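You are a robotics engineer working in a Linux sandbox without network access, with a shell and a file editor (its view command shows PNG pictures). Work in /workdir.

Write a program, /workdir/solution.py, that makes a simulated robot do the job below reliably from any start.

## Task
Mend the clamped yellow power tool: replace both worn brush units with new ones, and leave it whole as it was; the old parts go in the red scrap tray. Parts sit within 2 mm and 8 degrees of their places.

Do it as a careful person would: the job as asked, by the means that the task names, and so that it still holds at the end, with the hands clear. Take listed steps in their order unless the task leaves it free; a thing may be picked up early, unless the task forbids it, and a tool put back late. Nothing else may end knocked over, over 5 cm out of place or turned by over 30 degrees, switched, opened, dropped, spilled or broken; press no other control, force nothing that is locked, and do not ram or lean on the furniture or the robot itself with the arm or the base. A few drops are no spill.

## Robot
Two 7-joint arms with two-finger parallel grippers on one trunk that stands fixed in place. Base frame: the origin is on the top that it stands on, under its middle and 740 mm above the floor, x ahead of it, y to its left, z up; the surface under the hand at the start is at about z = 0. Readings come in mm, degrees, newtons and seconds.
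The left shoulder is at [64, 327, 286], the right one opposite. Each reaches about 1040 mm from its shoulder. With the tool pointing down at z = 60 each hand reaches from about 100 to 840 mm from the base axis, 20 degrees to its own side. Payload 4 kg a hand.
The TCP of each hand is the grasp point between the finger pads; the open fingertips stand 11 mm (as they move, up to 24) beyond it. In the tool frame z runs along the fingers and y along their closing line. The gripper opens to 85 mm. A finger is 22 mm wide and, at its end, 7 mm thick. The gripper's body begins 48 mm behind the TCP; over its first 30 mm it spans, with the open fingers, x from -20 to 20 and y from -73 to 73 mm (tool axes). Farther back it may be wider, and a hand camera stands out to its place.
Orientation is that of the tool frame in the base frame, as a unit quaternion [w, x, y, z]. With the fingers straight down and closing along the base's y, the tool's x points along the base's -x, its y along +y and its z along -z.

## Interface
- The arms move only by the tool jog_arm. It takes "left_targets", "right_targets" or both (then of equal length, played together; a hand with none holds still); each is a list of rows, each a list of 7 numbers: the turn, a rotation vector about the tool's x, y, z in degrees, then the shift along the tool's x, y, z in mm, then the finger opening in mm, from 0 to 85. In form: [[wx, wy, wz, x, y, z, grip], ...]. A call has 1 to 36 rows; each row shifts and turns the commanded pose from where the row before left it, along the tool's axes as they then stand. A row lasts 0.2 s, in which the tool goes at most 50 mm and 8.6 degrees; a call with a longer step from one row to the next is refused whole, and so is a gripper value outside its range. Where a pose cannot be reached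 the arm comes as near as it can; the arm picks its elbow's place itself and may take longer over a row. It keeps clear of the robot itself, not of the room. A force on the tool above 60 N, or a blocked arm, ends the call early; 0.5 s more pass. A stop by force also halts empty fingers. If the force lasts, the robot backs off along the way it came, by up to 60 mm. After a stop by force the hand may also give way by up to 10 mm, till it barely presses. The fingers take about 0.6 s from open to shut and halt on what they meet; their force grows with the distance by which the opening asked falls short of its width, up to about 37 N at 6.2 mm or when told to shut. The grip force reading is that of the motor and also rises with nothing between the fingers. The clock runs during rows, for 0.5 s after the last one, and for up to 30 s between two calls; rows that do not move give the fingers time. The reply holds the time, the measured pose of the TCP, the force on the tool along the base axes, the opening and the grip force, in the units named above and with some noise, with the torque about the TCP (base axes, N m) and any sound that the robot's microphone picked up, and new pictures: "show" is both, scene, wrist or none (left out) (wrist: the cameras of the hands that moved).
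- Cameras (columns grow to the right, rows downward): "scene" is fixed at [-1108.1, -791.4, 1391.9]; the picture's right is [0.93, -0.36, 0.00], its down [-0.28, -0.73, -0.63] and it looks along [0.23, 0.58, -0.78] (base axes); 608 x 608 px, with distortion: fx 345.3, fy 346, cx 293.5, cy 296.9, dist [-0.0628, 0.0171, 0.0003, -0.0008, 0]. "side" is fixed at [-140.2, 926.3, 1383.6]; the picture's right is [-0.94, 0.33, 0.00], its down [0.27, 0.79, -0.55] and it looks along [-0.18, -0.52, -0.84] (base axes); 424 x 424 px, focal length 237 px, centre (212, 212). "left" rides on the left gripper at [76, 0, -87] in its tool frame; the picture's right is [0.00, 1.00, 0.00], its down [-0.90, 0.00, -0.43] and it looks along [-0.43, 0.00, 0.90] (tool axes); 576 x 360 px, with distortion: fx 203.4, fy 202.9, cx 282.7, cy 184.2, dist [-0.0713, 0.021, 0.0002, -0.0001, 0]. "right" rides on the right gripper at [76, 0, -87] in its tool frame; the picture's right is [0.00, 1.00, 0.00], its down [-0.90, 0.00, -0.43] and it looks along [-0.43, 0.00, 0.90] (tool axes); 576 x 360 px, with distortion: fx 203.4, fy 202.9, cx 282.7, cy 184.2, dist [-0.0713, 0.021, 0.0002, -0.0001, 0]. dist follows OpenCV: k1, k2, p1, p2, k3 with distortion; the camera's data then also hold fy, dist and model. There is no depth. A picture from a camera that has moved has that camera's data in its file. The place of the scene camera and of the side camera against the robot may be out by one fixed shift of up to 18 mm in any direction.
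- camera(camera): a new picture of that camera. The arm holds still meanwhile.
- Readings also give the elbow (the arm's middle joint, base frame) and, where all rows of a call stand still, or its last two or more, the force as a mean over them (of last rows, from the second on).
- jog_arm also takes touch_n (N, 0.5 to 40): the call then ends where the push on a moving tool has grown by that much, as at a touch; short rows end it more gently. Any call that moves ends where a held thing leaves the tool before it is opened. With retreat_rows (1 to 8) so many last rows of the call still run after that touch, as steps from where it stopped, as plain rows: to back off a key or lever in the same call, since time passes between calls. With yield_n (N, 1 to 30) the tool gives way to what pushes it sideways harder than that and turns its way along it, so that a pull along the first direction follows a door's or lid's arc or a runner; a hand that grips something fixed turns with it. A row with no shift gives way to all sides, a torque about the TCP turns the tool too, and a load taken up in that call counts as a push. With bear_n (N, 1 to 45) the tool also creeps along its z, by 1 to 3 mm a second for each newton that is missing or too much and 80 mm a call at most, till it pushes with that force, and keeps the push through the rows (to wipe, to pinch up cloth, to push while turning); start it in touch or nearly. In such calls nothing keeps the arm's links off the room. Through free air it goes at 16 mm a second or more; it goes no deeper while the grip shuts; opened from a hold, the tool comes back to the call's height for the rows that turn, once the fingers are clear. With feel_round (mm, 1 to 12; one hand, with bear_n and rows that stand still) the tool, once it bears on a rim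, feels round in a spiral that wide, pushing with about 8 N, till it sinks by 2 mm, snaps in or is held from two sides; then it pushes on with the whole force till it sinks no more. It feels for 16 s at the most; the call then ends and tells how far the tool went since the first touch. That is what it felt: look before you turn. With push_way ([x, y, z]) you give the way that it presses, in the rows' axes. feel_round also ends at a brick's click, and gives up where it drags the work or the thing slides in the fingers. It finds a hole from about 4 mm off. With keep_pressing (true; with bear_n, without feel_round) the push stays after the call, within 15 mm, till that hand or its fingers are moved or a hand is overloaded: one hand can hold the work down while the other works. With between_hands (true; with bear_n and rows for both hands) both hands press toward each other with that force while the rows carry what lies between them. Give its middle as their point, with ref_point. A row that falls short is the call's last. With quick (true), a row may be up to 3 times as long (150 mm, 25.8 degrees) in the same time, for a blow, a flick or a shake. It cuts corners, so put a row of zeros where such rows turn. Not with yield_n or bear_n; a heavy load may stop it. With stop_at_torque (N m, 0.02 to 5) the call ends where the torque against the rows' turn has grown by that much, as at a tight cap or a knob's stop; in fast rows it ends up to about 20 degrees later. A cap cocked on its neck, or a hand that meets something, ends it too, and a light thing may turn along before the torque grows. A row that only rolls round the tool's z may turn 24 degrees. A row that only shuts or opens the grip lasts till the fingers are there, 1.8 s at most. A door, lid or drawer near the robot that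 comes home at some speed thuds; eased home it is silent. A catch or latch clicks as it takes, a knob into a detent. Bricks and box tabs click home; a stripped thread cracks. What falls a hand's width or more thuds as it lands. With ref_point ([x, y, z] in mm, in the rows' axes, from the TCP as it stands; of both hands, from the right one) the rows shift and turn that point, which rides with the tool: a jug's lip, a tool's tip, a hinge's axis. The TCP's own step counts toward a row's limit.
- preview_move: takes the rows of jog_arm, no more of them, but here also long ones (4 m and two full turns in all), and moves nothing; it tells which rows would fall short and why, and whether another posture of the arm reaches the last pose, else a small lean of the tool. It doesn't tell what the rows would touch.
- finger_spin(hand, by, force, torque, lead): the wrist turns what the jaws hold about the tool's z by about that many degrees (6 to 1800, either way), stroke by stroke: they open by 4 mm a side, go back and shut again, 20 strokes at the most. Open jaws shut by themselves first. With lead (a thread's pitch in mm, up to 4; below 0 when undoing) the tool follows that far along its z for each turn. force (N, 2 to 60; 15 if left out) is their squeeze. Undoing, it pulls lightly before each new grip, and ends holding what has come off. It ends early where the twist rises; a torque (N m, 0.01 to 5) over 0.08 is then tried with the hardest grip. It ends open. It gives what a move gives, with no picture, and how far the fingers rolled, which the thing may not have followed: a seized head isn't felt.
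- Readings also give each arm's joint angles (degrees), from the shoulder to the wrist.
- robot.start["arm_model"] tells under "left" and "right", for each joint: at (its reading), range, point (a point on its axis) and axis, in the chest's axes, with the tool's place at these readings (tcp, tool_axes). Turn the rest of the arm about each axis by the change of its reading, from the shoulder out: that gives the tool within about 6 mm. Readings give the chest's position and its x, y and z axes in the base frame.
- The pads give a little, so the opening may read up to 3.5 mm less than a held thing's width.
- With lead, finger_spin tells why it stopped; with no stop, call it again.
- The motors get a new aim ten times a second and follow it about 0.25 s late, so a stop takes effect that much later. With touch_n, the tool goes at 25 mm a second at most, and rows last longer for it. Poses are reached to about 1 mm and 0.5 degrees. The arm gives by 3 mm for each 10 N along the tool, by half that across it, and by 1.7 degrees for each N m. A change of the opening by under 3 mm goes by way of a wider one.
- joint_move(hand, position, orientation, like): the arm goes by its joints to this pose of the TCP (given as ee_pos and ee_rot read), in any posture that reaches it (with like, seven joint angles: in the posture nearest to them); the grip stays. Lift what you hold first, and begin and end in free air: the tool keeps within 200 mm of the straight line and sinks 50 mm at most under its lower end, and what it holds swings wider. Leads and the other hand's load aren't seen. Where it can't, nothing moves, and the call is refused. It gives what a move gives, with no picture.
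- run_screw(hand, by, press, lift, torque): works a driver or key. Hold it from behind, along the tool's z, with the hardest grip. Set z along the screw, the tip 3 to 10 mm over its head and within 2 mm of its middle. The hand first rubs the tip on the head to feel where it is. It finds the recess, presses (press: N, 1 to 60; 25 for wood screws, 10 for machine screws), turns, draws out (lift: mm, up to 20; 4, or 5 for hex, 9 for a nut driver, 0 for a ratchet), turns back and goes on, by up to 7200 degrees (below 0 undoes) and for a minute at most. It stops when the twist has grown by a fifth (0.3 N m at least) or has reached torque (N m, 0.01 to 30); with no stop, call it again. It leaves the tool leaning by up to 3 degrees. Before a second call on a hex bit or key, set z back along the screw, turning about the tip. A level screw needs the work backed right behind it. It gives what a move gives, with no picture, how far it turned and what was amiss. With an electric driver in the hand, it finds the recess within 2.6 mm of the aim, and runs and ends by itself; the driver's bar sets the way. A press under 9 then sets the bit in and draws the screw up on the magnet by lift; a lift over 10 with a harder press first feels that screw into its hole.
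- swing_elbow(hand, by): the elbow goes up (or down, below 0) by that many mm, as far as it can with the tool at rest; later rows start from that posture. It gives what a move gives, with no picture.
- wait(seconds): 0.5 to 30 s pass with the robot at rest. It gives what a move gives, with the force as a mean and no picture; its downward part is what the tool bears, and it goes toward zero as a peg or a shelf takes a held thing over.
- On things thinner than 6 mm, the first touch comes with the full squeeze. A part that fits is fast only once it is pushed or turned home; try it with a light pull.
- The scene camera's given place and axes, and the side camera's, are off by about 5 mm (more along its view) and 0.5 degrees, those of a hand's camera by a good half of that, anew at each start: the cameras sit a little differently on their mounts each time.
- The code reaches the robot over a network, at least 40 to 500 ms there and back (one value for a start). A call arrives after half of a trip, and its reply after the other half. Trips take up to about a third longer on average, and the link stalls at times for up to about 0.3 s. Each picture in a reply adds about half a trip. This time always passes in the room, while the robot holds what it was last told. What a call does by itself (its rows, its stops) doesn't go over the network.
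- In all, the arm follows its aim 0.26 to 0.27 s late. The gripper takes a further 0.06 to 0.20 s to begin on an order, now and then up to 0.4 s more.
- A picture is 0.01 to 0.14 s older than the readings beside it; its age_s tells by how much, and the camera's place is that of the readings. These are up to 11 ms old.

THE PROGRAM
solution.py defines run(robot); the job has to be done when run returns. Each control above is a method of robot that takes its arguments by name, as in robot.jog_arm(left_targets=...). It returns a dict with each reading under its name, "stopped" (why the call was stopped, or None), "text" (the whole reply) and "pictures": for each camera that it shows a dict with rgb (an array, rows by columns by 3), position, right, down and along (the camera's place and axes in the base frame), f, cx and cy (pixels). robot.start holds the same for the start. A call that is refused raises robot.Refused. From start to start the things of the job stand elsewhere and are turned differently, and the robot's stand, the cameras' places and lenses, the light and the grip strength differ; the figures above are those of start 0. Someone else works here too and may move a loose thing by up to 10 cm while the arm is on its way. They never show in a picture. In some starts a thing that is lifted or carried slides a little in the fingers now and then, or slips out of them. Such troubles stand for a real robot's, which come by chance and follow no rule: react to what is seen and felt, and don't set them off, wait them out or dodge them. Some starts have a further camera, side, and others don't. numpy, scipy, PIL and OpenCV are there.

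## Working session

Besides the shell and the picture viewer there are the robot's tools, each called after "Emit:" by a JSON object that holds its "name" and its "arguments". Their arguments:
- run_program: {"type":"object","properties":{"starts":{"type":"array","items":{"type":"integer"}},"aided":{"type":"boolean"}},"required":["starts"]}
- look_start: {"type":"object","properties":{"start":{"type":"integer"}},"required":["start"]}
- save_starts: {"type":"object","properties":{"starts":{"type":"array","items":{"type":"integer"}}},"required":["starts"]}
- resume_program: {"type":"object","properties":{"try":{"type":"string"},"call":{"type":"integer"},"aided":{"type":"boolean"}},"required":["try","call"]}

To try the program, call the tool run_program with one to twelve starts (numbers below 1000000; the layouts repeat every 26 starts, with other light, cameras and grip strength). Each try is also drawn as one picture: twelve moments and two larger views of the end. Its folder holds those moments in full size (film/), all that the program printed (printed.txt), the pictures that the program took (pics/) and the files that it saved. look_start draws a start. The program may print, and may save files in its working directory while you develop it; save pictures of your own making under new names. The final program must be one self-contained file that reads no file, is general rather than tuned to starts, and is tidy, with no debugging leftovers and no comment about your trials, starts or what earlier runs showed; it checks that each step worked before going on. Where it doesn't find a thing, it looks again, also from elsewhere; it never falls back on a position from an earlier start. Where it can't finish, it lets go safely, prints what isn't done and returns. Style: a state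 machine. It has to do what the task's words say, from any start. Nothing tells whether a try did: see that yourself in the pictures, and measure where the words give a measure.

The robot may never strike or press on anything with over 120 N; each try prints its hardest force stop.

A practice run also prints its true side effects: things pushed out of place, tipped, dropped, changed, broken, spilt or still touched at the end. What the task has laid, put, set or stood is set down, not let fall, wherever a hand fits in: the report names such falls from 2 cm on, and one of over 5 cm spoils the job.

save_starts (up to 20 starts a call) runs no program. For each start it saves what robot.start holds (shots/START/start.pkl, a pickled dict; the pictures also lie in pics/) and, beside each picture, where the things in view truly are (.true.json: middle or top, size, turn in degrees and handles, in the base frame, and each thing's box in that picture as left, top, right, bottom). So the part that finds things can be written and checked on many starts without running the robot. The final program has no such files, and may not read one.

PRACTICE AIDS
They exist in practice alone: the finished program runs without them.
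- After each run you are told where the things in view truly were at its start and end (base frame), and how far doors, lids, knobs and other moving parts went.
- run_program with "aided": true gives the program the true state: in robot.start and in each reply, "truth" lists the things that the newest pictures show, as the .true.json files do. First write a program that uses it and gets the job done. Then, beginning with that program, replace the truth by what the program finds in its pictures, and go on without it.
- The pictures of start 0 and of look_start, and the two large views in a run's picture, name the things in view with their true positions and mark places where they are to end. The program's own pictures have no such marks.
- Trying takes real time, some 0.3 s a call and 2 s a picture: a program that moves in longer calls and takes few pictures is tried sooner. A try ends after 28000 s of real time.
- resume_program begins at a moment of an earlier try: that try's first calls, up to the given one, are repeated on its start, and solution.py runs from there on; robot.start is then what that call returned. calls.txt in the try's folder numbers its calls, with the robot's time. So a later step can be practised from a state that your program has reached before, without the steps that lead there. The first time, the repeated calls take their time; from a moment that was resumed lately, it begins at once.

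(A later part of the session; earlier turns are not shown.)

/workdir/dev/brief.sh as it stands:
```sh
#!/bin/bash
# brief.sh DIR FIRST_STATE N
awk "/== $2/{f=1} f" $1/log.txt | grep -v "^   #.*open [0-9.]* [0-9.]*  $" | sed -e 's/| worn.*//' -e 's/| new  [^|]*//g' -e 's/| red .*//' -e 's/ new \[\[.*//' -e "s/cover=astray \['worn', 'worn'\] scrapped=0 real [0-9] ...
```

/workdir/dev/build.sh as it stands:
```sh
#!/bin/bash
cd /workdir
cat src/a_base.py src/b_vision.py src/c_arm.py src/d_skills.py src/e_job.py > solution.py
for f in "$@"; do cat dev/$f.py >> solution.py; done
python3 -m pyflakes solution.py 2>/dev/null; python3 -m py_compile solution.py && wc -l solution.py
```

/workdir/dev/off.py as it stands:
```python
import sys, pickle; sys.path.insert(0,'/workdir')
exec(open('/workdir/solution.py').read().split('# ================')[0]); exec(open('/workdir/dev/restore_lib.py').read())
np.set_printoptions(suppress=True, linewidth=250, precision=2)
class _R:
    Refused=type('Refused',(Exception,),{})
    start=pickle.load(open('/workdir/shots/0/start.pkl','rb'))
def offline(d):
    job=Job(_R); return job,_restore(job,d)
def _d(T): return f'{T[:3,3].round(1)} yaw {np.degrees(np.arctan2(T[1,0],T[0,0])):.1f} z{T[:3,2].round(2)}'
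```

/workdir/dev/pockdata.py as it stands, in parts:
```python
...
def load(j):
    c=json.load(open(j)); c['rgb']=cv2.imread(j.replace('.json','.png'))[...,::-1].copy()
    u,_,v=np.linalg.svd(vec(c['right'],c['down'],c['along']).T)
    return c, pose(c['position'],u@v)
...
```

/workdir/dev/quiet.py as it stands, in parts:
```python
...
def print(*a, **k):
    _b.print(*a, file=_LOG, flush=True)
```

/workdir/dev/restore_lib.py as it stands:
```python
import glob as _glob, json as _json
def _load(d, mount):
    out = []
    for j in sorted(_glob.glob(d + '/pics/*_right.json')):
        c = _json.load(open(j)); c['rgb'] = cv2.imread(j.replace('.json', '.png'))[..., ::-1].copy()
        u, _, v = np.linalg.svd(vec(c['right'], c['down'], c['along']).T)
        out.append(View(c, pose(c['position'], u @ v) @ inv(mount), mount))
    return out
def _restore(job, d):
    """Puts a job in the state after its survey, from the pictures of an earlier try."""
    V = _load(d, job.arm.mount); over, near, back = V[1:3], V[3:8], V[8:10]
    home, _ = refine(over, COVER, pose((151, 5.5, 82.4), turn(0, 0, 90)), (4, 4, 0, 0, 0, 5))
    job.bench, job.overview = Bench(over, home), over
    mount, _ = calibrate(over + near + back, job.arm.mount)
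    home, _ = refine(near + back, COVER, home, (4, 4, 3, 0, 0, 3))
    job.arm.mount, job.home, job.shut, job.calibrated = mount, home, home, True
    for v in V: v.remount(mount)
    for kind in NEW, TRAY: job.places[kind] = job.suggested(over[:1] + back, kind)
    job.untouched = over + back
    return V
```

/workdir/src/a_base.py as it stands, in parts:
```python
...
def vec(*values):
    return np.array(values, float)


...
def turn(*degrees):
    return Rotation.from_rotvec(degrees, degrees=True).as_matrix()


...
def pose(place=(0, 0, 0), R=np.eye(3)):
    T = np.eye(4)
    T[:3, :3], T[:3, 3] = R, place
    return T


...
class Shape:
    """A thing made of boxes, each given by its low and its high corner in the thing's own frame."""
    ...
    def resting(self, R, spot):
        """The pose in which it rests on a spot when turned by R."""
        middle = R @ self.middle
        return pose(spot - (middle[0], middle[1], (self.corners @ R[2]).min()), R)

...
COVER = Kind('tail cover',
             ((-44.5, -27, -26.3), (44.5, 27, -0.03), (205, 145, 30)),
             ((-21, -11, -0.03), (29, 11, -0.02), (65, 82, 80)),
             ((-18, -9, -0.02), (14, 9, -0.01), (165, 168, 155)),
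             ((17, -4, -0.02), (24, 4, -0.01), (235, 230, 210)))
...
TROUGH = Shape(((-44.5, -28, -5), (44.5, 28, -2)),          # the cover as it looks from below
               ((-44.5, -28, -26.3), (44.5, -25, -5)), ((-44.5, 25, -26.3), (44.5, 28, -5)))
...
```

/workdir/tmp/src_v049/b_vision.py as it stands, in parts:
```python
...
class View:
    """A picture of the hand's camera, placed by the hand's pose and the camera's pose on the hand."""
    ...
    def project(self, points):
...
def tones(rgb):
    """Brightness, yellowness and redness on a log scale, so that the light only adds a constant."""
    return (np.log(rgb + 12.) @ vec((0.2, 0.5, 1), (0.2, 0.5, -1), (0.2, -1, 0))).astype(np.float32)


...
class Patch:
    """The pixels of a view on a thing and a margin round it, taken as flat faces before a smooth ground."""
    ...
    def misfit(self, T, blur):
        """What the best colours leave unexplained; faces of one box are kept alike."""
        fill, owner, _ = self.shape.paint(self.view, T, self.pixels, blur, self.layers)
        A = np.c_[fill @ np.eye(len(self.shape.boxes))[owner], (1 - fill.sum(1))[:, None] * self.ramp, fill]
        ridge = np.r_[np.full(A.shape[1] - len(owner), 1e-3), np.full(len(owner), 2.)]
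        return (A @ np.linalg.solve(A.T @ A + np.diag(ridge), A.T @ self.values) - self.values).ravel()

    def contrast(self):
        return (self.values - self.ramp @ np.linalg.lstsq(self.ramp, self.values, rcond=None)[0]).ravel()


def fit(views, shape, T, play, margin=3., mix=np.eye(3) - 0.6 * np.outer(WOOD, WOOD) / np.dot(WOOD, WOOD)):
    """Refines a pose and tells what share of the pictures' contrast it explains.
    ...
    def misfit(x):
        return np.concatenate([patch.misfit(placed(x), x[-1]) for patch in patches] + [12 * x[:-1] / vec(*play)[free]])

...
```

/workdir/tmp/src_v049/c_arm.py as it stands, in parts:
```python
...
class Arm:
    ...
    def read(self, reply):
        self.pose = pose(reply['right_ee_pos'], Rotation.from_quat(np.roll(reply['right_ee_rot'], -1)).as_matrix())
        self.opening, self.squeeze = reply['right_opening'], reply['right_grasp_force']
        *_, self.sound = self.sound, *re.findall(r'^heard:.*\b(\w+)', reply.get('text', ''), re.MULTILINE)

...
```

```bash
cd /workdir; cat > dev/looks.py <<'E'
"""looks.py out DIR:i,j,k DIR:... -> sheet of the logged looks"""
import sys, pickle, cv2, numpy as np
t=[]
for a in sys.argv[2:]:
    d,idx=a.split(':'); L=pickle.load(open(f'/workdir/runs/{d}/log.pkl','rb'))
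    for i in eval('['+idx+']'):
        im=cv2.resize(L[i]['pic']['rgb'][...,::-1],(480,300),interpolation=cv2.INTER_AREA); cv2.putText(im,f'{d[4:]} {i}',(5,20),0,0.6,(255,255,255),2); t.append(im)
while len(t)%3: t.append(t[0]*0)
cv2.imwrite(sys.argv[1],np.vstack([np.hstack(t[i:i+3]) for i in range(0,len(t),3)]))
E
python3 dev/looks.py tmp/x.png 052_start8:14,15,16,20,21,22 052_start9:15,16,18,19,20 052_start0:14; dev/brief.sh runs/052_start6 set_aside 90;  awk '/== take_again/{f=1} f' runs/052_start9/log.txt | head -16 | cut -c1-190
```

```text
== set_aside 
   DROP at [167. -24. 134.]
== fetch_cover  tail[[168,-28],[168,-28]]
   look 10 | tail [243.0, 13.0, 12.0] y-90.0 t180 
      match tail cover 
      match tail cover 
   look 11 | tail [243.0, 13.0, 12.0] y-90.0 t180 
      scan tail cover 0.64 [242.  10.]
      suggested tail cover [242.  10.]
   look 12 | tail [243.0, 13.0, 12.0] y-90.0 t180 
      match tail cover 0.77 [242.2  10.5  -0. ] yaw 90.0 z[ 0. -0. -1.]
   look 13 | tail [243.0, 13.0, 12.0] y-90.0 t180 
      match tail cover 0.62 [242.2  10.5  -0. ] yaw 90.0 z[ 0. -0. -1.]
      fit 2v [244.4  10.1  -0. ] yaw 89.9 z[ 0. -0. -1.] q 0.68 moved [-0.4  2.2  0. ]
   #66 t143 n13 {'touch_n': 4} [243.6  10.4  50.4] yaw -90.1 z[ 0.  0. -1.] f [0.9, 0.1, -0.6] open 71.9 0.1 stopped in row 8 (right hand): the force 
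== fetch_cover  tail[[242,10],[168,-28]]
   look 14 | tail [243.0, 13.0, 12.0] y-90.0 t180 
      match tail cover 0.77 [242.2  10.5  -0. ] yaw 90.0 z[ 0. -0. -1.]
   look 15 | tail [243.0, 13.0, 12.0] y-90.0 t180 
      match tail cover 0.77 [242.2  10.5  -0. ] yaw 90.0 z[ 0. -0. -1.]
      fit 2v [244.9  10.2  -0. ] yaw 89.6 z[ 0. -0. -1.] q 0.69 moved [-0.3  2.7  0. ]
   #77 t171 n21 {'touch_n': 4} [246.2   9.1  26.1] yaw 179.9 z[ 0. -0. -1.] f [0.2, 0.1, 1.4] open 0.1 11.5 stopped in row 20 (right hand): the forc 
== retreat  tail[[242,10],[168,-28]]
== fetch_cover  tail[[242,10],[168,-28]]
   look 16 | tail [241.0, -23.0, 12.0] y-90.0 t180 
      match tail cover 0.79 [242.1 -25.7  -0. ] yaw 90.0 z[ 0. -0. -1.]
   look 17 | tail [241.0, -23.0, 12.0] y-90.0 t180 
      match tail cover 0.64 [242.1 -25.7  -0. ] yaw -90.0 z[-0.  0. -1.]
      fit 2v [242.1 -25.9  -0. ] yaw -89.3 z[-0.  0. -1.] q 0.60 moved [ 0.3 -0.   0. ]
   look 18 | tail [241.0, -23.0, 12.0] y-90.0 t180 
      match tail cover 0.73 [242.1 -21.4  -0. ] yaw 90.0 z[ 0. -0. -1.]
      fit 2v [242.7 -29.7  -0. ] yaw 90.0 z[ 0. -0. -1.] q 0.54 moved [-8.2  0.7  0. ]
== fetch_cover  tail[[242,-26],[168,-28]]
   look 19 | tail [241.0, -23.0, 12.0] y-90.0 t180 
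      match tail cover 0.77 [242.1 -25.7  -0. ] yaw 90.0 z[ 0. -0. -1.]
   look 20 | tail [241.0, -23.0, 12.0] y-90.0 t180 
      match tail cover 0.76 [242.1 -25.7  -0. ] yaw 90.0 z[ 0. -0. -1.]
      fit 2v [242.8 -26.1  -0. ] yaw 90.4 z[ 0. -0. -1.] q 0.66 moved [-0.5  0.7  0. ]
   #108 t251 n20 {'touch_n': 4} [242.4 -26.2  26.2] yaw -179.8 z[-0. -0. -1.] f [-0.2, -0.1, 0.8] open 0.0 11.5 stopped in row 19 (right hand): the forc 
== fetch_cover  tail[[213,-78]]
   look 21 | tail [223.0, -72.0, 12.0] y-114.0 t180 
      match tail cover 0.69 [223.2 -78.2  -0. ] yaw 75.0 z[ 0. -0. -1.]
   look 22 | tail [223.0, -72.0, 12.0] y-114.0 t180 
      match tail cover 0.64 [223.2 -78.2  -0. ] yaw 60.0 z[ 0. -0. -1.]
      fit 2v [222.6 -75.1  -0. ] yaw 66.7 z[ 0. -0. -1.] q 0.58 moved [ 2.3 -2.1  0. ]
   look 23 | tail [223.0, -72.0, 12.0] y-114.0 t180 
      fit 1v [222.  -74.7  -0. ] yaw 67.1 z[ 0. -0. -1.] q 0.65 moved [ 0.1 -0.7  0. ]
== set_aside 
      previews refused 2 right hand would fall short: row 17, 18, 19 (row 17: joint 6, 7 at its end (1 is at the shoulder); short by 18.0 mm and 2.0 degrees; another posture of the arm 
   #133 t309 n21 {'touch_n': 3} [ 366.1 -348.3   28.7] yaw 90.4 z[ 0.  0. -1.] f [-0.8, 1.2, 0.6] open 57.7 21.4 stopped in row 14 (right hand): the forc 
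== take_again  tail[[366,-348]]
== set_aside 
   #147 t341 n27  [ 365.8 -356.   108.7] yaw -89.8 z[-0.01  0.71 -0.71] f [0.5, 0.3, -0.8] open 42.3 0.0 stopped in row 27 (right hand): the held 
== fetch_cover  tail[[366,-348]]
   look 24 | tail [389.0, -345.0, 45.0] y62.0 t88
      match tail cover 0.63 [ 411.5 -344.3   -0. ] yaw 150.0 z[ 0.  0. -1.]
   look 25 | tail [413.0, -297.0, 16.0] y-115.0 t175
      match tail cover 
== fetch_cover  tail[[412,-344]]
   look 26 | tail [413.0, -297.0, 16.0] y-115.0 t175
      match tail cover 0.73 [ 414.4 -296.6   -0. ] yaw 60.0 z[ 0. -0. -1.]
   look 27 | tail [413.0, -297.0, 16.0] y-115.0 t175 
      match tail cover 0.71 [ 412.1 -300.5   -0. ] yaw 70.0 z[ 0. -0. -1.]
      fit 2v [ 414.2 -296.    -0. ] yaw 64.7 z[ 0. -0. -1.] q 0.52 moved [4.9 0.5 0. ]
== fetch_cover  tail[[414,-297]]
   look 28 | tail [413.0, -297.0, 16.0] y-115.0 t175
      match tail cover 0.77 [ 414.4 -300.    -0. ] yaw 60.0 z[ 0. -0. -1.]
   look 29 | tail [413.0, -297.0, 16.0] y-115.0 t175
      match tail cover 0.77 [ 414.4 -300.    -0. ] yaw 60.0 z[ 0. -0. -1.]
      fit 2v [ 412.8 -302.7   -0. ] yaw 63.6 z[ 0. -0. -1.] q 0.55 moved [-3.2 -0.   0. ]
   #179 t404 n20 {'touch_n': 4} [ 414.1 -302.8   29.4] yaw -179.9 z[ 0.  0. -1.] f [0.0, 0.0, 0.5] open 0.0 16.9 stopped in row 19 (right hand): the forc 
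== fetch_cover  tail[[353,-303]]
   look 30 | tail [357.0, -303.0, 12.0] y-115.0 t180 
      match tail cover 0.79 [ 356.3 -306.1   -0. ] yaw 60.0 z[ 0. -0. -1.]
   look 31 | tail [357.0, -303.0, 12.0] y-115.0 t180 
      match tail cover 0.71 [ 356.3 -306.1   -0. ] yaw 70.0 z[ 0. -0. -1.]
      fit 2v [ 356.9 -304.6   -0. ] yaw 64.8 z[ 0. -0. -1.] q 0.68 moved [1.7 0.1 0. ]
   look 32 | tail [357.0, -303.0, 12.0] y-115.0 t180 
      fit 1v [ 356.3 -304.3   -0. ] yaw 64.6 z[ 0. -0. -1.] q 0.74 moved [ 0.  -0.6  0. ]
== set_aside 
   #202 t452 n20 {'touch_n': 3} [ 366.1 -442.4   27.4] yaw -89.6 z[-0. -0. -1.] f [-1.5, -0.3, 1.1] open 57.6 20.1 stopped in row 14 (right hand): the forc 
== take_again  tail[[366,-444]]
== set_aside 
   #217 t486 n20 {'touch_n': 3} [ 366.  -434.5   53. ] yaw 89.7 z[ 0.   -0.7  -0.71] f [-0.5, 0.7, 1.7] open 58.1 20.5 stopped in row 15 (right hand): the forc 
== take_again  tail[[366,-444]]
== set_aside 
   #233 t525 n20 {'touch_n': 3} [ 365.6 -444.    59.5] yaw 89.9 z[-0. -0. -1.] f [0.0, -0.6, 1.2] open 59.3 20.0 stopped in row 14 (right hand): the forc 
== take_again  tail[[366,-444]]
== set_aside 
   #248 t559 n20 {'touch_n': 3} [ 294.1 -316.    21.6] yaw -90.2 z[ 0.   -0.71 -0.71] f [-0.1, -0.4, 0.6] open 57.7 20.9 stopped in row 15 (right hand): the forc 
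== take_again cover=astray ['worn', 'worn'] scrapped=0 real 248 tail[[318,-324]] new [[14,179],[-2,139]] scra[[26,-209]]
   #86 t186 n6  [ 318.  -324.3  109.6] yaw -89.8 z[ 0. -0. -1.] f [1.1, 0.1, 0.0] open 73.9 0.0  
   #87 t187 n3  [ 317.9 -324.4  109.5] yaw -89.8 z[ 0. -0. -1.] f [0.5, 0.7, -0.1] open 72.9 0.1  
   #88 t190 n10  [ 318.4 -314.4  109.8] yaw -90.2 z[ 0.   -0.71 -0.71] f [0.1, 0.6, 0.8] open 72.9 0.0  
   #89 t194 n15 {'touch_n': 8} [ 318.3 -314.1   43.4] yaw -90.1 z[-0.   -0.71 -0.71] f [-0.5, 0.0, 0.2] open 72.9 0.0  
   #90 t196 n6 {'touch_n': 4} [ 318.4 -313.7   23.3] yaw -90.1 z[-0.   -0.71 -0.71] f [-0.3, -1.0, 0.4] open 72.9 0.1  
   #91 t198 n3  [ 318.5 -313.7   23.5] yaw -90.1 z[ 0.   -0.7  -0.71] f [-0.5, 0.1, 0.5] open 58.0 34.9  
   #92 t200 n2  [ 318.5 -313.7   23.5] yaw -90.1 z[ 0.   -0.7  -0.71] f [-0.2, -0.4, 0.6] open 58.0 34.9  
   #93 t202 n5  [ 318.9 -314.    37.4] yaw -90.4 z[-0.   -0.7  -0.71] f [0.6, -0.3, -0.4] open 58.0 34.5  
== set_aside cover=astray ['worn', 'worn'] scrapped=0 real 268 new [[14,179],[-2,139]] scra[[26,-209]]
   #95 t205 n7  [ 318.1 -314.1  109.3] yaw -90.2 z[ 0.   -0.71 -0.71] f [-0.2, 0.4, -0.1] open 41.8 0.1 stopped in row 7 (right hand): the held  
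== fetch_cover cover=astray ['worn', 'worn'] scrapped=0 real 273 tail[[318,-324]] new [[14,179],[-2,139]] scra[[26,-209]]
   #97 t207 n1  [ 318.1 -314.1  109.3] yaw -90.2 z[ 0.   -0.71 -0.71] f [-0.7, 0.8, 0.0] open 41.8 0.3  
   #98 t212 n17  [ 353.3 -324.1  110.7] yaw 180.0 z[-0. -0. -1.] f [-0.3, -1.0, 0.5] open 41.8 0.2  
   #99 t214 n5 {'touch_n': 8} [ 353.5 -324.5   95.2] yaw 180.0 z[-0. -0. -1.] f [0.8, -0.2, -0.8] open 41.8 0.1  
   look 17 | tail [315.0, -323.0, 12.0] y-90.0 t180 | red  [31.0, -210.0, 11.0] y-93.0 t0
```

View /workdir/tmp/x.png

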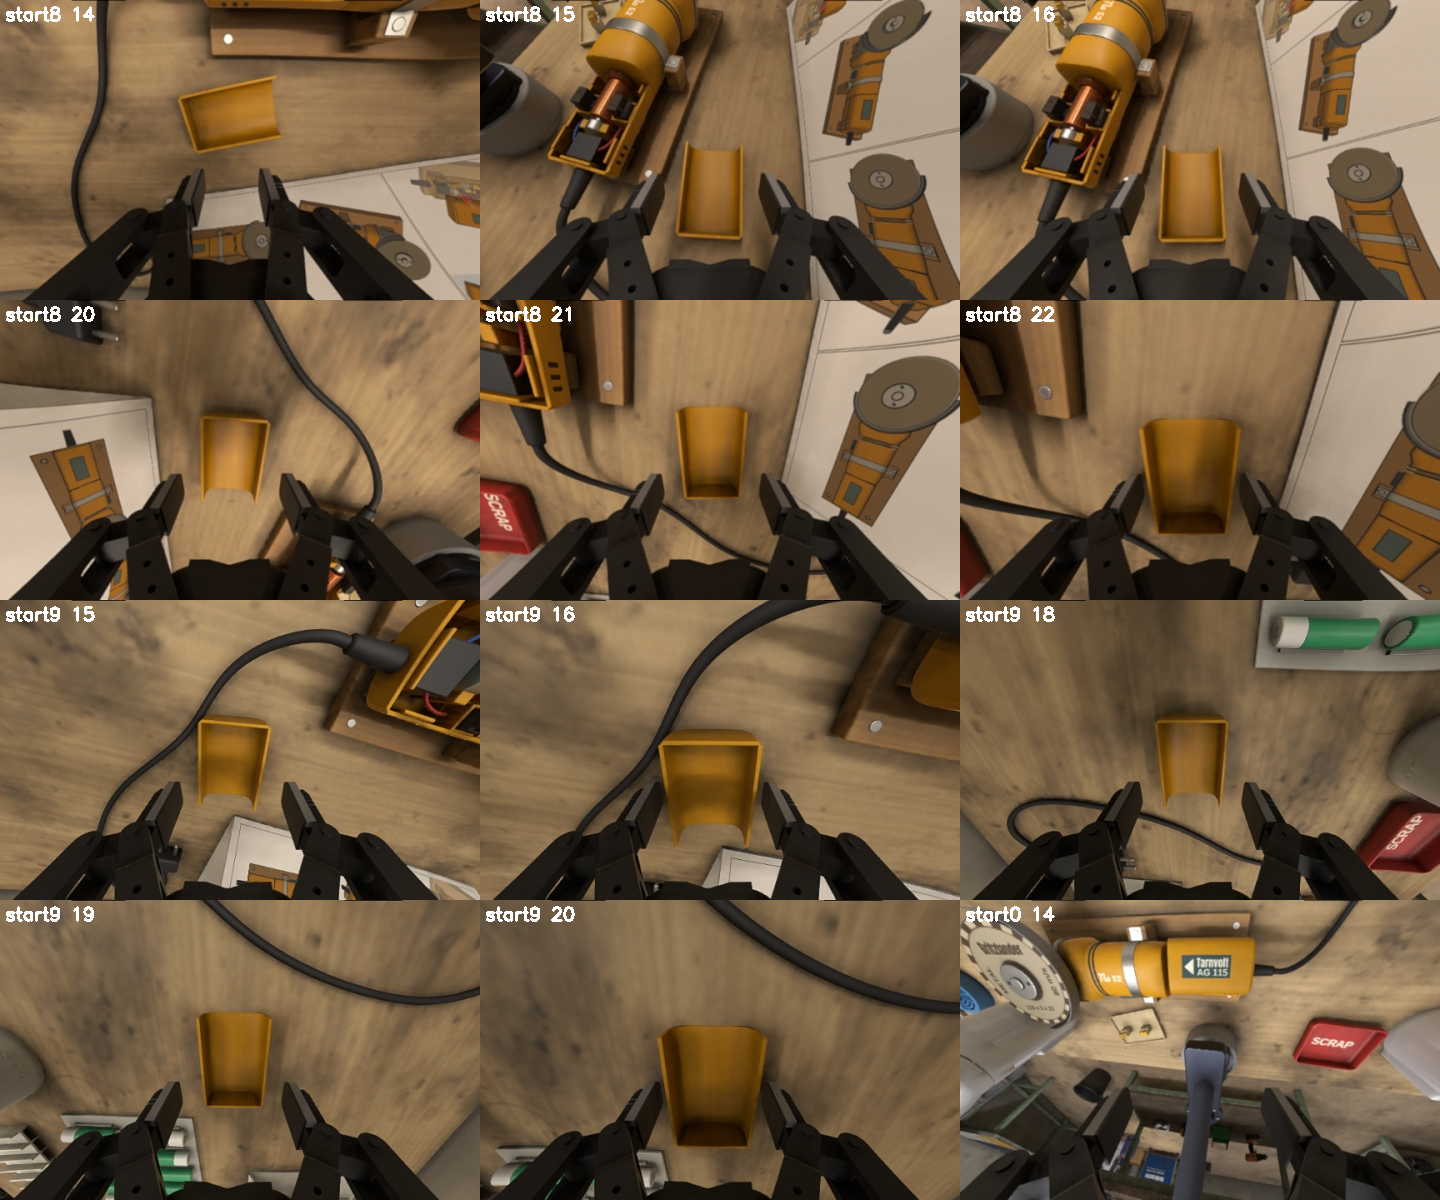

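```bash
cd /workdir; grep -A6 "#77 t171" runs/052_start6/log.txt | cut -c1-200; cat > tmp/t3.py <<'E'
exec(open('/workdir/dev/off.py').read())
import glob
data=[]
for d in sorted(glob.glob('/workdir/runs/052_start*')):
    L=pickle.load(open(d+'/log.pkl','rb'))
    for i,l in enumerate(L):
        for t in l['truth']:
            if t['name']=='tail cover' and t.get('tilt',0)>178:
                v=View(l['pic'],pose(l['p'],l['R']),l['mount'])
                c=vec(*t['centre'])
                uv=v.project(c)
                if norm(v.eye-c)<200 and 100<uv[0]<470 and 40<uv[1]<260:
                    if not any(norm(v.eye-o[2].eye)<4 and o[0]==d for o in data): data.append((d,i,v,c,t['yaw']))
pickle.dump([(d,i,c,y) for d,i,v,c,y in data],open('/workdir/tmp/ud.pkl','wb'))
OLD=TROUGH
NEWT=Shape(((-41.5,-25,-5),(44.5,25,-2)),((-44.5,-28,-26.3),(44.5,-25,-5)),((-44.5,25,-26.3),(44.5,28,-5)),((-44.5,-25,-26.3),(-41.5,25,-5)))
BOX=Shape(((-44.5,-28,-26.3),(44.5,28,-4)))
for d,i,v,c,y in data:
    out=[]
    for shape,mix in ((OLD,(0.3,0,-1)),(NEWT,(0.3,0,-1)),(NEWT,(0.18,0,-1)),(NEWT,(0.45,0,-1))):
        rs=[]
        for fl in (0,180):
            T=COVER.resting(turn(0,0,y+fl+3)@turn(180,0,0),c*(1,1,0)+(2,-2,0))
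            rs.append(fit([v],shape,T,(3,3,0,0,0,8),mix=np.array(mix)[:,None]))
        T,q=max(rs,key=lambda r:r[1])
        out.append(f'{q:.2f}/{min(r[1] for r in rs):.2f} {(T[:2,3]-c[:2]).round(1)} {(np.degrees(np.arctan2(T[1,0],T[0,0]))-y+90)%360-90:.0f}')
    print(d[-7:],i,round(v.eye[2]),' | '.join(out))
E
dev/build.sh; python3 tmp/t3.py
```

```text
   #77 t171 n21 {'touch_n': 4} [246.2   9.1  26.1] yaw 179.9 z[ 0. -0. -1.] f [0.2, 0.1, 1.4] open 0.1 11.5 stopped in row 20 (right hand): the forc 
   #78 t177 n22 {'bear_n': 6} [224.1 -38.   28. ] yaw 179.4 z[ 0.02  0.01 -1.  ] f [13.3, 5.7, 6.4] open 0.1 11.1  
   #79 t179 n6  [216.9 -42.3  63.9] yaw 180.0 z[ 0.  0. -1.] f [0.1, 0.6, 0.0] open 0.1 15.9  
   #80 t181 n8  [223.6 -39.3  32. ] yaw 179.6 z[ 0.02  0.01 -1.  ] f [-1.8, -4.3, 18.7] open 0.1 11.1  
== retreat cover=astray ['worn', 'worn'] scrapped=0 real 264 tail[[242,10],[168,-28]] new [[13,156],[120,-203],[37,111]] scra[[35,-209]]
   #82 t184 n9  [226.8 -38.3 170.3] yaw 179.5 z[ 0.02  0.01 -1.  ] f [0.1, 0.7, -0.5] open 0.1 15.6  
   #83 t187 n7  [276.1  10.8 177.5] yaw 179.9 z[ 0.  0. -1.] f [-0.4, 0.0, -0.1] open 0.1 15.5  
1248 solution.py
_start1 12 186 0.65/0.65 [-1.5 -1.2] 0 | 0.77/0.69 [-1.1 -0.7] 180 | 0.73/0.62 [-1.1 -0.5] 180 | 0.77/0.76 [-5.7  0.3] -0
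_start1 13 162 0.65/0.65 [ 0.4 -1.1] 180 | 0.72/0.58 [-3.1  1.8] -0 | 0.62/0.49 [-2.2  3. ] 1 | 0.76/0.65 [-2.9  1.8] -0
_start1 14 161 0.60/0.60 [ 0.7 -1.3] 1 | 0.81/0.76 [-0.5 -1.1] 180 | 0.83/0.48 [-1.5 -0.3] 180 | 0.66/0.65 [ 0.5 -1.5] 180
_start1 15 184 0.67/0.67 [-1.4 -1.1] 0 | 0.76/0.72 [-0.9 -0.5] 180 | 0.73/0.63 [-1.  -0.4] 180 | 0.85/0.75 [-4.9  1.2] 0
_start1 17 185 0.72/0.72 [0.3 0.2] 0 | 0.80/0.60 [0.4 0.1] 180 | 0.75/0.55 [1.3 0.5] 180 | 0.84/0.62 [-0.3 -0.1] 180
_start1 18 163 0.65/0.65 [ 0.6 -0.7] 180 | 0.72/0.58 [-3.2  2.3] -0 | 0.65/0.52 [-2.5  3.5] 0 | 0.75/0.64 [-2.8  2.1] -0
_start1 19 186 0.55/0.55 [-0.1 -1.3] 180 | 0.60/0.56 [ 0.8 -3.1] -0 | 0.52/0.45 [ 0.5 -2.3] -0 | 0.66/0.62 [ 0.3 -3.8] -0
_start1 20 143 0.43/0.43 [ 1.1 -0.3] 0 | 0.65/0.47 [-1.1  3. ] 1 | 0.58/0.41 [-1.   3.2] 1 | 0.58/0.57 [-0.9 -1. ] 180
_start3 12 180 0.68/0.68 [-1.6 -1.6] 180 | 0.71/0.70 [-2.  -0.4] 180 | 0.66/0.65 [-0.6 -1.2] 180 | 0.71/0.69 [-0.8  1.9] -0
_start3 13 158 0.75/0.75 [-1.3 -1.4] 180 | 0.75/0.67 [-0.3  1.4] -0 | 0.71/0.63 [-0.3  1.7] -0 | 0.75/0.68 [-0.   1.4] 0
_start3 14 114 0.72/0.72 [-1.4 -2. ] 0 | 0.76/0.62 [-0.8 -0.4] -0 | 0.72/0.54 [-1.  -1.5] -0 | 0.77/0.65 [-0.7 -0.5] -0
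_start4 14 182 0.44/0.44 [ 0.3 -1.6] 180 | 0.67/0.41 [ 0.4 -0.3] 180 | 0.64/0.36 [ 1.  -0.3] 180 | 0.68/0.41 [-0.3  0.4] 180
_start4 15 160 0.83/0.83 [-0.7 -0.8] 181 | 0.84/0.76 [0.7 0.9] 1 | 0.79/0.71 [1.1 0.6] 1 | 0.84/0.75 [0.6 1.2] 1
_start4 16 115 0.77/0.77 [-0.7 -0.9] 0 | 0.81/0.67 [0.  0.1] 0 | 0.75/0.61 [ 0. -0.] 0 | 0.82/0.69 [0.3 0.4] 0
_start6 13 158 0.66/0.66 [ 0.8 -3.2] 180 | 0.66/0.57 [0.3 0.2] -1 | 0.64/0.56 [0.3 0.6] -1 | 0.69/0.63 [ 0.4 -0.3] -0
_start6 17 159 0.59/0.59 [ 0.6 -2.9] 181 | 0.61/0.54 [-0.2  1.1] 0 | 0.58/0.50 [-0.3  1.5] -0 | 0.66/0.59 [-0.2  0.5] 0
_start6 18 157 0.54/0.54 [  0.5 -17.6] -2 | 0.64/0.42 [1.  3.3] 180 | 0.61/0.38 [1.7 1.8] 180 | 0.64/0.49 [-0.7 -1.1] 180
_start6 21 181 0.64/0.64 [ 0.1 -2.3] 181 | 0.67/0.66 [1.3 0.7] 1 | 0.63/0.61 [1.5 0.8] 1 | 0.71/0.69 [1.1 0.8] 1
_start6 22 159 0.55/0.55 [-1.2 -3. ] 180 | 0.67/0.45 [0.  1.8] -0 | 0.62/0.39 [0.4 2. ] -0 | 0.71/0.53 [-0.3  1.7] -0
_start6 23 115 0.65/0.65 [-1.  -2.8] 181 | 0.77/0.63 [-1.1 -1.6] 0 | 0.74/0.58 [-0.9 -2. ] 0 | 0.78/0.63 [-0.1 -0.1] 1
_start6 30 181 0.62/0.62 [ 0.4 -1.5] 180 | 0.67/0.65 [ 0.8 -0.5] 180 | 0.65/0.64 [ 1.1 -0.5] 180 | 0.70/0.69 [ 0.2 -0.3] 180
_start6 31 158 0.76/0.76 [-0.7 -1.3] 179 | 0.76/0.70 [-0.6  0.9] -1 | 0.70/0.54 [-0.2  0.8] -1 | 0.81/0.76 [-0.4  1.3] -1
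_start6 32 115 0.74/0.74 [-0.6 -1.3] 180 | 0.74/0.65 [-0.1  0.5] -0 | 0.63/0.57 [0.1 0.8] -0 | 0.81/0.71 [-0.1  0.4] -0
_start7 12 183 0.65/0.65 [-1.8 -0.9] 1 | 0.75/0.66 [-1.2  2.6] 0 | 0.69/0.63 [0.7 1.2] 1 | 0.73/0.64 [-0.4  2.3] 1
_start7 13 159 0.75/0.75 [-1.5 -0.7] 181 | 0.75/0.68 [-0.2  1.7] 1 | 0.74/0.66 [-0.4  2. ] 0 | 0.72/0.62 [0.5 2.1] 1
_start7 14 113 0.70/0.70 [-1.9 -0.7] 181 | 0.75/0.63 [-0.8  1. ] 1 | 0.73/0.58 [-0.9  0.8] 1 | 0.73/0.61 [-0.2  1.2] 1
_start8 14 182 0.65/0.65 [ 2.3 -0.5] 181 | 0.73/0.65 [ 0.5 -0.7] 181 | 0.70/0.62 [ 0.8 -0.6] 181 | 0.75/0.64 [-0.7 -0.4] 180
_start8 15 183 0.49/0.49 [-1.3 -2.4] -0 | 0.53/0.50 [-1.9 -1.6] -0 | 0.56/0.44 [-2.6  2.8] -1 | 0.57/0.54 [-2.2 -3.7] -0
_start8 16 183 0.47/0.47 [-1.1 -1.8] -0 | 0.51/0.51 [-1.1 -3.1] -0 | 0.55/0.49 [-2.1  2.9] -0 | 0.55/0.55 [-1.7 -4. ] -0
_start8 19 181 0.62/0.62 [ 2.8 -1.2] 1 | 0.71/0.70 [ 1.1 -1.1] 180 | 0.69/0.62 [ 1.5 -0.8] 180 | 0.74/0.64 [-0.1 -0.9] 180
_start8 20 160 0.56/0.56 [ 0.6 -1.6] 180 | 0.64/0.50 [-1.1  2.7] -1 | 0.62/0.49 [-1.3  3.3] -1 | 0.66/0.50 [-0.4  1.6] -0
_start8 21 159 0.51/0.51 [ 1.4 -1.7] -1 | 0.69/0.54 [ 1.1 -1.1] 179 | 0.76/0.45 [0.6 2.7] 179 | 0.57/0.55 [ 0.5 -1.4] 179
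_start8 22 116 0.41/0.41 [ 0.6 -0.8] 180 | 0.77/0.47 [-0.3  2.6] 180 | 0.79/0.33 [-0.2  2.5] 180 | 0.28/0.23 [  1.  -24.9] 0
_start9 14 177 0.58/0.58 [-0.8  0.7] 0 | 0.67/0.46 [ 1.8 -0.7] 1 | 0.66/0.50 [ 1.8 -0.8] 1 | 0.66/0.47 [1.7 1.1] 0
_start9 15 154 0.80/0.80 [-1.4  0.5] 180 | 0.85/0.71 [1.6 1.1] 0 | 0.83/0.66 [1.7 0.9] 0 | 0.84/0.74 [1.8 1. ] 0
_start9 16 111 0.78/0.78 [-1.8  0.3] 180 | 0.86/0.66 [-0.1  0.8] -0 | 0.81/0.61 [0.  0.9] -0 | 0.81/0.56 [-1.1  0.1] 0
_start9 17 177 0.68/0.68 [ 0. -1.] 0 | 0.78/0.74 [-0.5 -0.6] 180 | 0.71/0.64 [ 0.9 -0.7] 180 | 0.80/0.63 [-0.3 -0.3] 180
_start9 18 153 0.65/0.65 [-0.3 -1.8] 180 | 0.71/0.58 [-1.   1.6] -0 | 0.68/0.50 [-1.   2.1] -0 | 0.73/0.62 [-0.6  1. ] -0
_start9 19 152 0.56/0.56 [ 1.  -2.3] 180 | 0.80/0.65 [ 0.7 -1.3] 180 | 0.80/0.48 [2.  0.4] 180 | 0.72/0.66 [ 0.7 -1.5] 180
_start9 20 108 0.26/0.26 [ 0.5 -5.5] 180 | 0.70/0.25 [ 0.  -0.9] 180 | 0.76/0.37 [ 0.2 -0.7] 180 | 0.54/0.42 [0.1 0.9] 0
_start9 21 176 0.67/0.67 [ 0.6 -0.8] 0 | 0.79/0.74 [-0.7 -0.5] 180 | 0.72/0.64 [ 0.7 -0.5] 180 | 0.82/0.66 [-0.2 -0.2] 180
```

```bash
cd /workdir; cat > tmp/t3b.py <<'E'
src=open('/workdir/tmp/t3.py').read()
exec(src.split('OLD=TROUGH')[0])
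class Y:
    __array_ufunc__=None
    def __rmatmul__(s,rgb): return 60*tones(rgb)[:,1:2].astype(float)
OLD=TROUGH
NEWT=Shape(((-41.5,-25,-5),(44.5,25,-2)),((-44.5,-28,-26.3),(44.5,-25,-5)),((-44.5,25,-26.3),(44.5,28,-5)),((-44.5,-25,-26.3),(-41.5,25,-5)))
T2=Shape(((-42,-25,-8),(44.5,25,-2.4)),((-44.5,-28,-26.3),(44.5,-25,-8)),((-44.5,25,-26.3),(44.5,28,-8)),((-44.5,-25,-26.3),(-42,25,-4)))
E=[[],[],[]]
for d,i,v,c,y in data:
    out=[]
    for k,(shape,mix) in enumerate(((OLD,Y()),(NEWT,Y()),(T2,Y()))):
        rs=[]
        for fl in (0,180):
            T=COVER.resting(turn(0,0,y+fl+3)@turn(180,0,0),c*(1,1,0)+(2,-2,0))
            rs.append(fit([v],shape,T,(3,3,0,0,0,8),mix=mix))
        T,q=max(rs,key=lambda r:r[1])
        E[k].append([q,*(T[:2,3]-c[:2])])
        out.append(f'{q:.2f}/{min(r[1] for r in rs):.2f} {(T[:2,3]-c[:2]).round(1)} {(np.degrees(np.arctan2(T[1,0],T[0,0]))-y+90)%360-90:.0f}')
    print(d[-7:],i,round(v.eye[2]),' | '.join(out))
for e in E: e=np.array(e); print(e.min(0),e.mean(0),e.std(0))
E
python3 tmp/t3b.py
```

```text
_start1 12 186 0.54/0.54 [-5.3  4.3] 0 | 0.69/0.57 [-0.6 -0.7] 180 | 0.68/0.52 [-0.6 -0.6] 180
_start1 13 162 0.66/0.66 [ 0.6 -0.6] 181 | 0.63/0.58 [-2.7  3. ] 1 | 0.64/0.59 [-3.4  1.8] 0
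_start1 14 161 0.62/0.62 [-0.4 -2.4] 1 | 0.73/0.66 [-0.4 -1.7] 181 | 0.73/0.64 [-0.5 -1.4] 181
_start1 15 184 0.62/0.62 [-0.8 -1.1] 180 | 0.69/0.58 [-0.6 -0.7] 180 | 0.68/0.56 [-0.6 -0.6] 180
_start1 17 185 0.66/0.66 [1.2 0.6] 0 | 0.81/0.57 [1.2 0.5] 180 | 0.80/0.56 [1.2 0.4] 180
_start1 18 163 0.67/0.67 [ 0.7 -0.4] 180 | 0.65/0.60 [-3.6  2.6] -0 | 0.64/0.59 [-3.3  2.2] -0
_start1 19 186 0.59/0.59 [1.  0.6] 180 | 0.61/0.58 [0.7 0.1] 180 | 0.59/0.57 [-0.2 -0.4] 180
_start1 20 143 0.49/0.49 [-1.5  3.8] 181 | 0.59/0.56 [0.8 0.8] 180 | 0.55/0.51 [0.7 0.9] 180
_start3 12 180 0.72/0.72 [-0.9 -1.7] 180 | 0.75/0.70 [-0.7 -1.3] 180 | 0.73/0.69 [-1.  -1.5] 180
_start3 13 158 0.74/0.74 [-1.2 -0.9] 180 | 0.75/0.65 [-0.9  1.7] -0 | 0.75/0.69 [-1.1  1.3] -0
_start3 14 114 0.74/0.74 [-1.2 -1.4] 0 | 0.78/0.64 [-1.1 -0.9] -0 | 0.76/0.59 [-0.7 -0.2] -0
_start4 14 182 0.54/0.54 [ 1.3 -1.1] 180 | 0.74/0.45 [ 1.2 -0.5] 180 | 0.72/0.41 [ 1.2 -0.5] 180
_start4 15 160 0.78/0.78 [-0.6 -0.4] 1 | 0.78/0.69 [0.4 1.6] 0 | 0.77/0.71 [0.2 1.1] 1
_start4 16 115 0.75/0.75 [-0.3 -0.5] 0 | 0.79/0.64 [0.4 0.6] 0 | 0.78/0.59 [0.4 0.6] 0
_start6 13 158 0.67/0.67 [-0.  -1.9] -0 | 0.64/0.59 [-0.4 -0.2] -0 | 0.63/0.59 [-0.4 -0.8] -0
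_start6 17 159 0.58/0.58 [-0.2 -1.8] 181 | 0.60/0.52 [-0.7  0.6] 1 | 0.57/0.49 [-0.6 -0. ] 1
_start6 18 157 0.40/0.40 [  1.6 -15.9] 180 | 0.67/0.30 [1.  3.5] 180 | 0.62/0.35 [-0.3  3.9] 180
_start6 21 181 0.74/0.74 [ 0.3 -2.1] 1 | 0.76/0.71 [ 0.5 -1.5] 181 | 0.74/0.69 [ 0.2 -1.8] 181
_start6 22 159 0.58/0.58 [-1.3 -2.2] 181 | 0.64/0.51 [-0.5  1.1] 0 | 0.63/0.55 [-0.6  1. ] 0
_start6 23 115 0.67/0.67 [-0.9 -1.8] 181 | 0.74/0.59 [-1.1 -1.3] 1 | 0.72/0.58 [-1.5 -1.6] 1
_start6 30 181 0.69/0.69 [ 0.4 -1.5] 180 | 0.74/0.68 [ 0.9 -0.6] 180 | 0.72/0.65 [ 0.8 -0.5] 180
_start6 31 158 0.73/0.73 [-0.3 -0.8] -0 | 0.75/0.66 [-0.1  2. ] -1 | 0.74/0.66 [-0.2  1.5] -1
_start6 32 115 0.70/0.70 [-0.2 -0.8] -0 | 0.75/0.63 [0.2 0.7] -0 | 0.73/0.58 [-0.   0.7] -0
_start7 12 183 0.69/0.69 [-0.6 -1.3] 181 | 0.71/0.69 [-0.4 -0.9] 181 | 0.68/0.66 [-0.9 -1.4] 181
_start7 13 159 0.72/0.72 [-1.3 -0.4] 181 | 0.73/0.65 [-0.7  2.6] 1 | 0.73/0.64 [-0.8  2.3] 1
_start7 14 113 0.73/0.73 [-1.6 -0.3] 1 | 0.78/0.64 [-1.1  0.5] 1 | 0.76/0.59 [-0.9  0.9] 1
_start8 14 182 0.62/0.62 [ 0.9 -0.9] 0 | 0.78/0.67 [ 0.8 -0.5] 180 | 0.76/0.57 [ 0.7 -0.6] 180
_start8 15 183 0.58/0.58 [ 0.1 -1.8] 180 | 0.58/0.57 [-0.4 -0.5] 180 | 0.56/0.55 [-0.6 -0.4] 180
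_start8 16 183 0.58/0.58 [ 0.8 -1.5] 180 | 0.61/0.54 [ 0.2 -0.4] 180 | 0.58/0.53 [-0.  -0.3] 180
_start8 19 181 0.62/0.62 [ 1.5 -1.4] -0 | 0.77/0.58 [ 1.4 -0.7] 180 | 0.74/0.57 [ 1.3 -0.8] 180
_start8 20 160 0.63/0.63 [ 0.1 -1.2] 180 | 0.60/0.56 [-1.4  3.3] -0 | 0.58/0.54 [-1.3  2.9] -0
_start8 21 159 0.54/0.54 [ 2.4 -2.1] -1 | 0.65/0.38 [ 1.7 -0.5] 179 | 0.65/0.42 [1.  0.6] 179
_start8 22 116 0.51/0.51 [ 0.8 -0.7] -0 | 0.68/0.58 [1.5 6.8] -1 | 0.64/0.45 [0.1 2.6] 180
_start9 14 177 0.56/0.56 [-0.8  0.7] 0 | 0.64/0.52 [2.1 1.8] 0 | 0.60/0.49 [ 1.8 -0.1] 0
_start9 15 154 0.71/0.71 [-0.8 -0.1] 180 | 0.73/0.64 [1.6 0.5] 0 | 0.73/0.65 [1.  0.3] 0
_start9 16 111 0.72/0.72 [-1.3 -0.1] 0 | 0.78/0.63 [-0.8  0.1] 0 | 0.73/0.64 [ 1.3 -2.1] 1
_start9 17 177 0.64/0.64 [ 2.5 -1.2] 1 | 0.76/0.60 [ 1.2 -0.7] 180 | 0.74/0.61 [ 1.2 -1. ] 180
_start9 18 153 0.63/0.63 [-0.4 -1.3] -0 | 0.63/0.57 [-1.5  3.9] -0 | 0.61/0.55 [-1.5  3.4] -0
_start9 19 152 0.55/0.55 [ 1.8 -8.7] -0 | 0.73/0.44 [ 1.3 -1.1] 180 | 0.73/0.48 [ 1.2 -0.7] 180
_start9 20 108 0.75/0.75 [0.5 2. ] 180 | 0.63/0.59 [ 0.4 -0.7] 180 | 0.76/0.65 [0.4 2.8] 180
_start9 21 176 0.64/0.64 [ 1.4 -0.8] 180 | 0.78/0.62 [ 1.  -0.5] 180 | 0.76/0.61 [ 1.  -0.7] 180
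[  0.4   -5.33 -15.9 ] [ 0.64 -0.05 -1.24] [0.08 1.35 2.97]
[ 0.58 -3.59 -1.72] [0.7  0.03 0.55] [0.07 1.19 1.76]
[ 0.55 -3.43 -2.13] [ 0.69 -0.13  0.32] [0.07 1.14 1.48]
```

```bash
cd /workdir; cat > tmp/t3c.py <<'E'
src=open('/workdir/tmp/t3.py').read()
exec(src.split('OLD=TROUGH')[0])
from scipy.optimize import minimize
class Y:
    __array_ufunc__=None
    def __rmatmul__(s,rgb): return 60*tones(rgb)[:,1:2].astype(float)
def shape(p):
    a,b,w,h,f,lo,t=p
    return Shape(((-a+t,-w+t,-f),(b,w-t,-lo)),((-a,-w,-h),(b,-w+t,-f)),((-a,w-t,-h),(b,w,-f)),((-a,-w+t,-h),(-a+t,w-t,-f)))
def score(p,mix,fl=180,show=False):
    S=shape(p); qs=[]
    for d,i,v,c,y in data[::2]:
        T=COVER.resting(turn(0,0,y+fl)@turn(180,0,0),c*(1,1,0))
        pa=Patch(v,S,T,3.,mix); qs.append(1-(pa.misfit(T,1.)**2).sum()/(pa.contrast()**2).sum())
    if show: print(np.round(qs,2))
    return -np.mean(qs)
p0=[44.5,44.5,28,26.3,5,2,3]
for mix in (Y(),vec((0.3,),(0,),(-1,))):
    print(score(p0,mix,0,True),score(p0,mix,180,True))
    r=minimize(score,p0,args=(mix,),method='Powell',options=dict(xtol=0.05,ftol=1e-3,maxfev=260),bounds=[(40,50),(40,50),(25,33),(20,30),(2.1,12),(0,2),(1.5,6)]); print(r.x,r.fun); score(r.x,mix,180,True)
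E
timeout 550 python3 tmp/t3c.py
```

```text
[0.5  0.51 0.59 0.49 0.7  0.74 0.76 0.61 0.27 0.57 0.62 0.74 0.68 0.59 0.47 0.56 0.43 0.72 0.59 0.58 0.61]
[0.61 0.67 0.74 0.54 0.7  0.56 0.64 0.51 0.59 0.41 0.67 0.58 0.58 0.73 0.53 0.5  0.58 0.59 0.71 0.73 0.75]
-0.5864147721776704 -0.616650085772616
[45.13 44.7  30.32 29.97  2.13  0.02  4.56] -0.698491469808274
[0.67 0.76 0.79 0.65 0.71 0.75 0.76 0.63 0.66 0.57 0.65 0.73 0.68 0.71 0.61 0.57 0.69 0.73 0.77 0.8  0.79]
[0.62 0.58 0.7  0.53 0.69 0.71 0.84 0.62 0.29 0.63 0.61 0.73 0.73 0.65 0.46 0.6  0.45 0.82 0.7  0.68 0.7 ]
[0.68 0.74 0.78 0.5  0.64 0.52 0.7  0.43 0.56 0.37 0.65 0.6  0.58 0.7  0.45 0.46 0.66 0.66 0.76 0.81 0.78]
-0.6345444320580297 -0.6207126215178759
[44.93 44.81 29.92 28.38  2.1   0.03  3.62] -0.7240554709406165
[0.75 0.84 0.85 0.64 0.75 0.66 0.82 0.6  0.64 0.46 0.69 0.73 0.71 0.78 0.57 0.56 0.75 0.82 0.84 0.9  0.84]
```

```bash
cd /workdir; cat > tmp/t3d.py <<'E'
src=open('/workdir/tmp/t3.py').read()
exec(src.split('OLD=TROUGH')[0])
from scipy.optimize import minimize
def shape(p):
    a,w,h,f,t=p
    return Shape(((-a+t,-w+t,-f),(a,w-t,0)),((-a,-w,-h),(a,-w+t,-f)),((-a,w-t,-h),(a,w,-f)),((-a,-w+t,-h),(-a+t,w-t,-f)))
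mix=vec((0.3,),(0,),(-1,))
def q(S,v,T):
    pa=Patch(v,S,T,3.,mix); return 1-(pa.misfit(T,1.)**2).sum()/(pa.contrast()**2).sum()
p0=[45,30,27,3,3.5]
D=[]
for d,i,v,c,y in data:
    Ts=[COVER.resting(turn(0,0,y+fl)@turn(180,0,0),c*(1,1,0)) for fl in (0,180)]
    qs=[q(shape(p0),v,T) for T in Ts]; D.append((v,Ts[int(np.argmax(qs))])); print(d[-7:],i,np.round(qs,2),end=' ; ')
print()
r=minimize(lambda p:-np.mean([q(shape(p),v,T) for v,T in D[::2]]),p0,method='Powell',options=dict(xtol=0.05,ftol=1e-3,maxfev=150),bounds=[(42,48),(26,33),(20,30),(1,9),(1.5,6)]); print(r.x,r.fun)
S=shape(r.x); E=[]
for d,i,v,c,y in data:
    rs=[fit([v],S,COVER.resting(turn(0,0,y+fl+3)@turn(180,0,0),c*(1,1,0)+(2,-2,0)),(3,3,0,0,0,8),mix=mix) for fl in (0,180)]
    T,e=max(rs,key=lambda r:r[1]); E.append([e,*(T[:2,3]-c[:2]),(np.degrees(np.arctan2(T[1,0],T[0,0]))-y+90)%360-90])
E=np.array(E); print(E.T.round(2)); print(E.min(0),E.mean(0),E.std(0))
E
timeout 550 python3 tmp/t3d.py
```

```text
_start1 12 [0.67 0.74] ; _start1 13 [0.63 0.62] ; _start1 14 [0.74 0.84] ; _start1 15 [0.66 0.74] ; _start1 17 [0.76 0.85] ; _start1 18 [0.63 0.62] ; _start1 19 [0.57 0.63] ; _start1 20 [0.53 0.56] ; _start3 12 [0.71 0.75] ; _start3 13 [0.76 0.74] ; _start3 14 [0.72 0.67] ; _start4 14 [0.52 0.7 ] ; _start4 15 [0.81 0.82] ; _start4 16 [0.76 0.73] ; _start6 13 [0.65 0.58] ; _start6 17 [0.58 0.5 ] ; _start6 18 [0.4  0.63] ; _start6 21 [0.66 0.66] ; _start6 22 [0.6  0.45] ; _start6 23 [0.71 0.57] ; _start6 30 [0.61 0.69] ; _start6 31 [0.73 0.75] ; _start6 32 [0.73 0.71] ; _start7 12 [0.68 0.71] ; _start7 13 [0.73 0.71] ; _start7 14 [0.71 0.68] ; _start8 14 [0.68 0.77] ; _start8 15 [0.49 0.53] ; _start8 16 [0.5  0.56] ; _start8 19 [0.69 0.77] ; _start8 20 [0.59 0.55] ; _start8 21 [0.75 0.84] ; _start8 22 [0.69 0.78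] ; _start9 14 [0.67 0.66] ; _start9 15 [0.82 0.83] ; _start9 16 [0.81 0.76] ; _start9 17 [0.74 0.84] ; _start9 18 [0.67 0.65] ; _start9 19 [0.8 0.9] ; _start9 20 [0.73 0.82] ; _start9 21 [0.73 0.84] ; 
[45.44 30.42 27.53  2.91  3.63] -0.738096677417434
[[  0.76   0.7    0.88   0.76   0.86   0.71   0.65   0.57   0.78   0.76   0.69   0.8    0.84   0.78   0.69   0.6    0.68   0.69   0.59   0.72   0.72   0.75   0.75   0.79   0.76   0.7    0.8    0.59   0.6    0.8    0.64   0.86   0.82   0.73   0.88
    0.83   0.84   0.72   0.91   0.87   0.85]
 [  0.99  -4.05  -1.06   1.25  -0.23  -4.12   0.08  -0.25  -1.61   0.13  -0.19  -2.56   2.58   1.23   0.93  -0.13   0.57  -0.88   4.53  -0.47  -1.35   0.43   0.29  -2.54   0.48   0.5   -0.25  -0.79  -0.27  -0.41  -0.82   0.03   1.32   2.03   3.04
    2.41   0.26  -1.11  -0.51   1.68  -0.16]
 [  0.33   3.12  -0.28   0.48  -0.93   3.69  -0.07  -0.02  -0.56   3.23   2.12   2.21   1.79   2.42   1.01   1.42   1.7    2.09   1.29   0.22   0.75   2.22   2.45   3.8    3.51   0.75  -1.07  -0.48  -0.43  -1.41   4.38   0.18   0.97   0.69   2.33
   -0.46  -0.83   3.23   0.2    0.54  -0.67]
 [180.38   0.06 180.49 180.29 179.96  -0.21 179.97 179.84 179.67  -0.31  -0.53 179.84   0.95   0.09   0.25   1.21 179.91   0.41   3.69   1.   179.01  -0.4   -0.59   0.22   0.33 181.   180.59 179.94 180.1  179.68   0.06 179.29 179.67   0.37  -0.22
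    0.97 180.04  -0.34 180.19 179.58 180.08]]
[ 0.57 -4.12 -1.41 -0.59] [ 0.75  0.02  1.12 92.35] [ 0.09  1.66  1.52 89.79]
```

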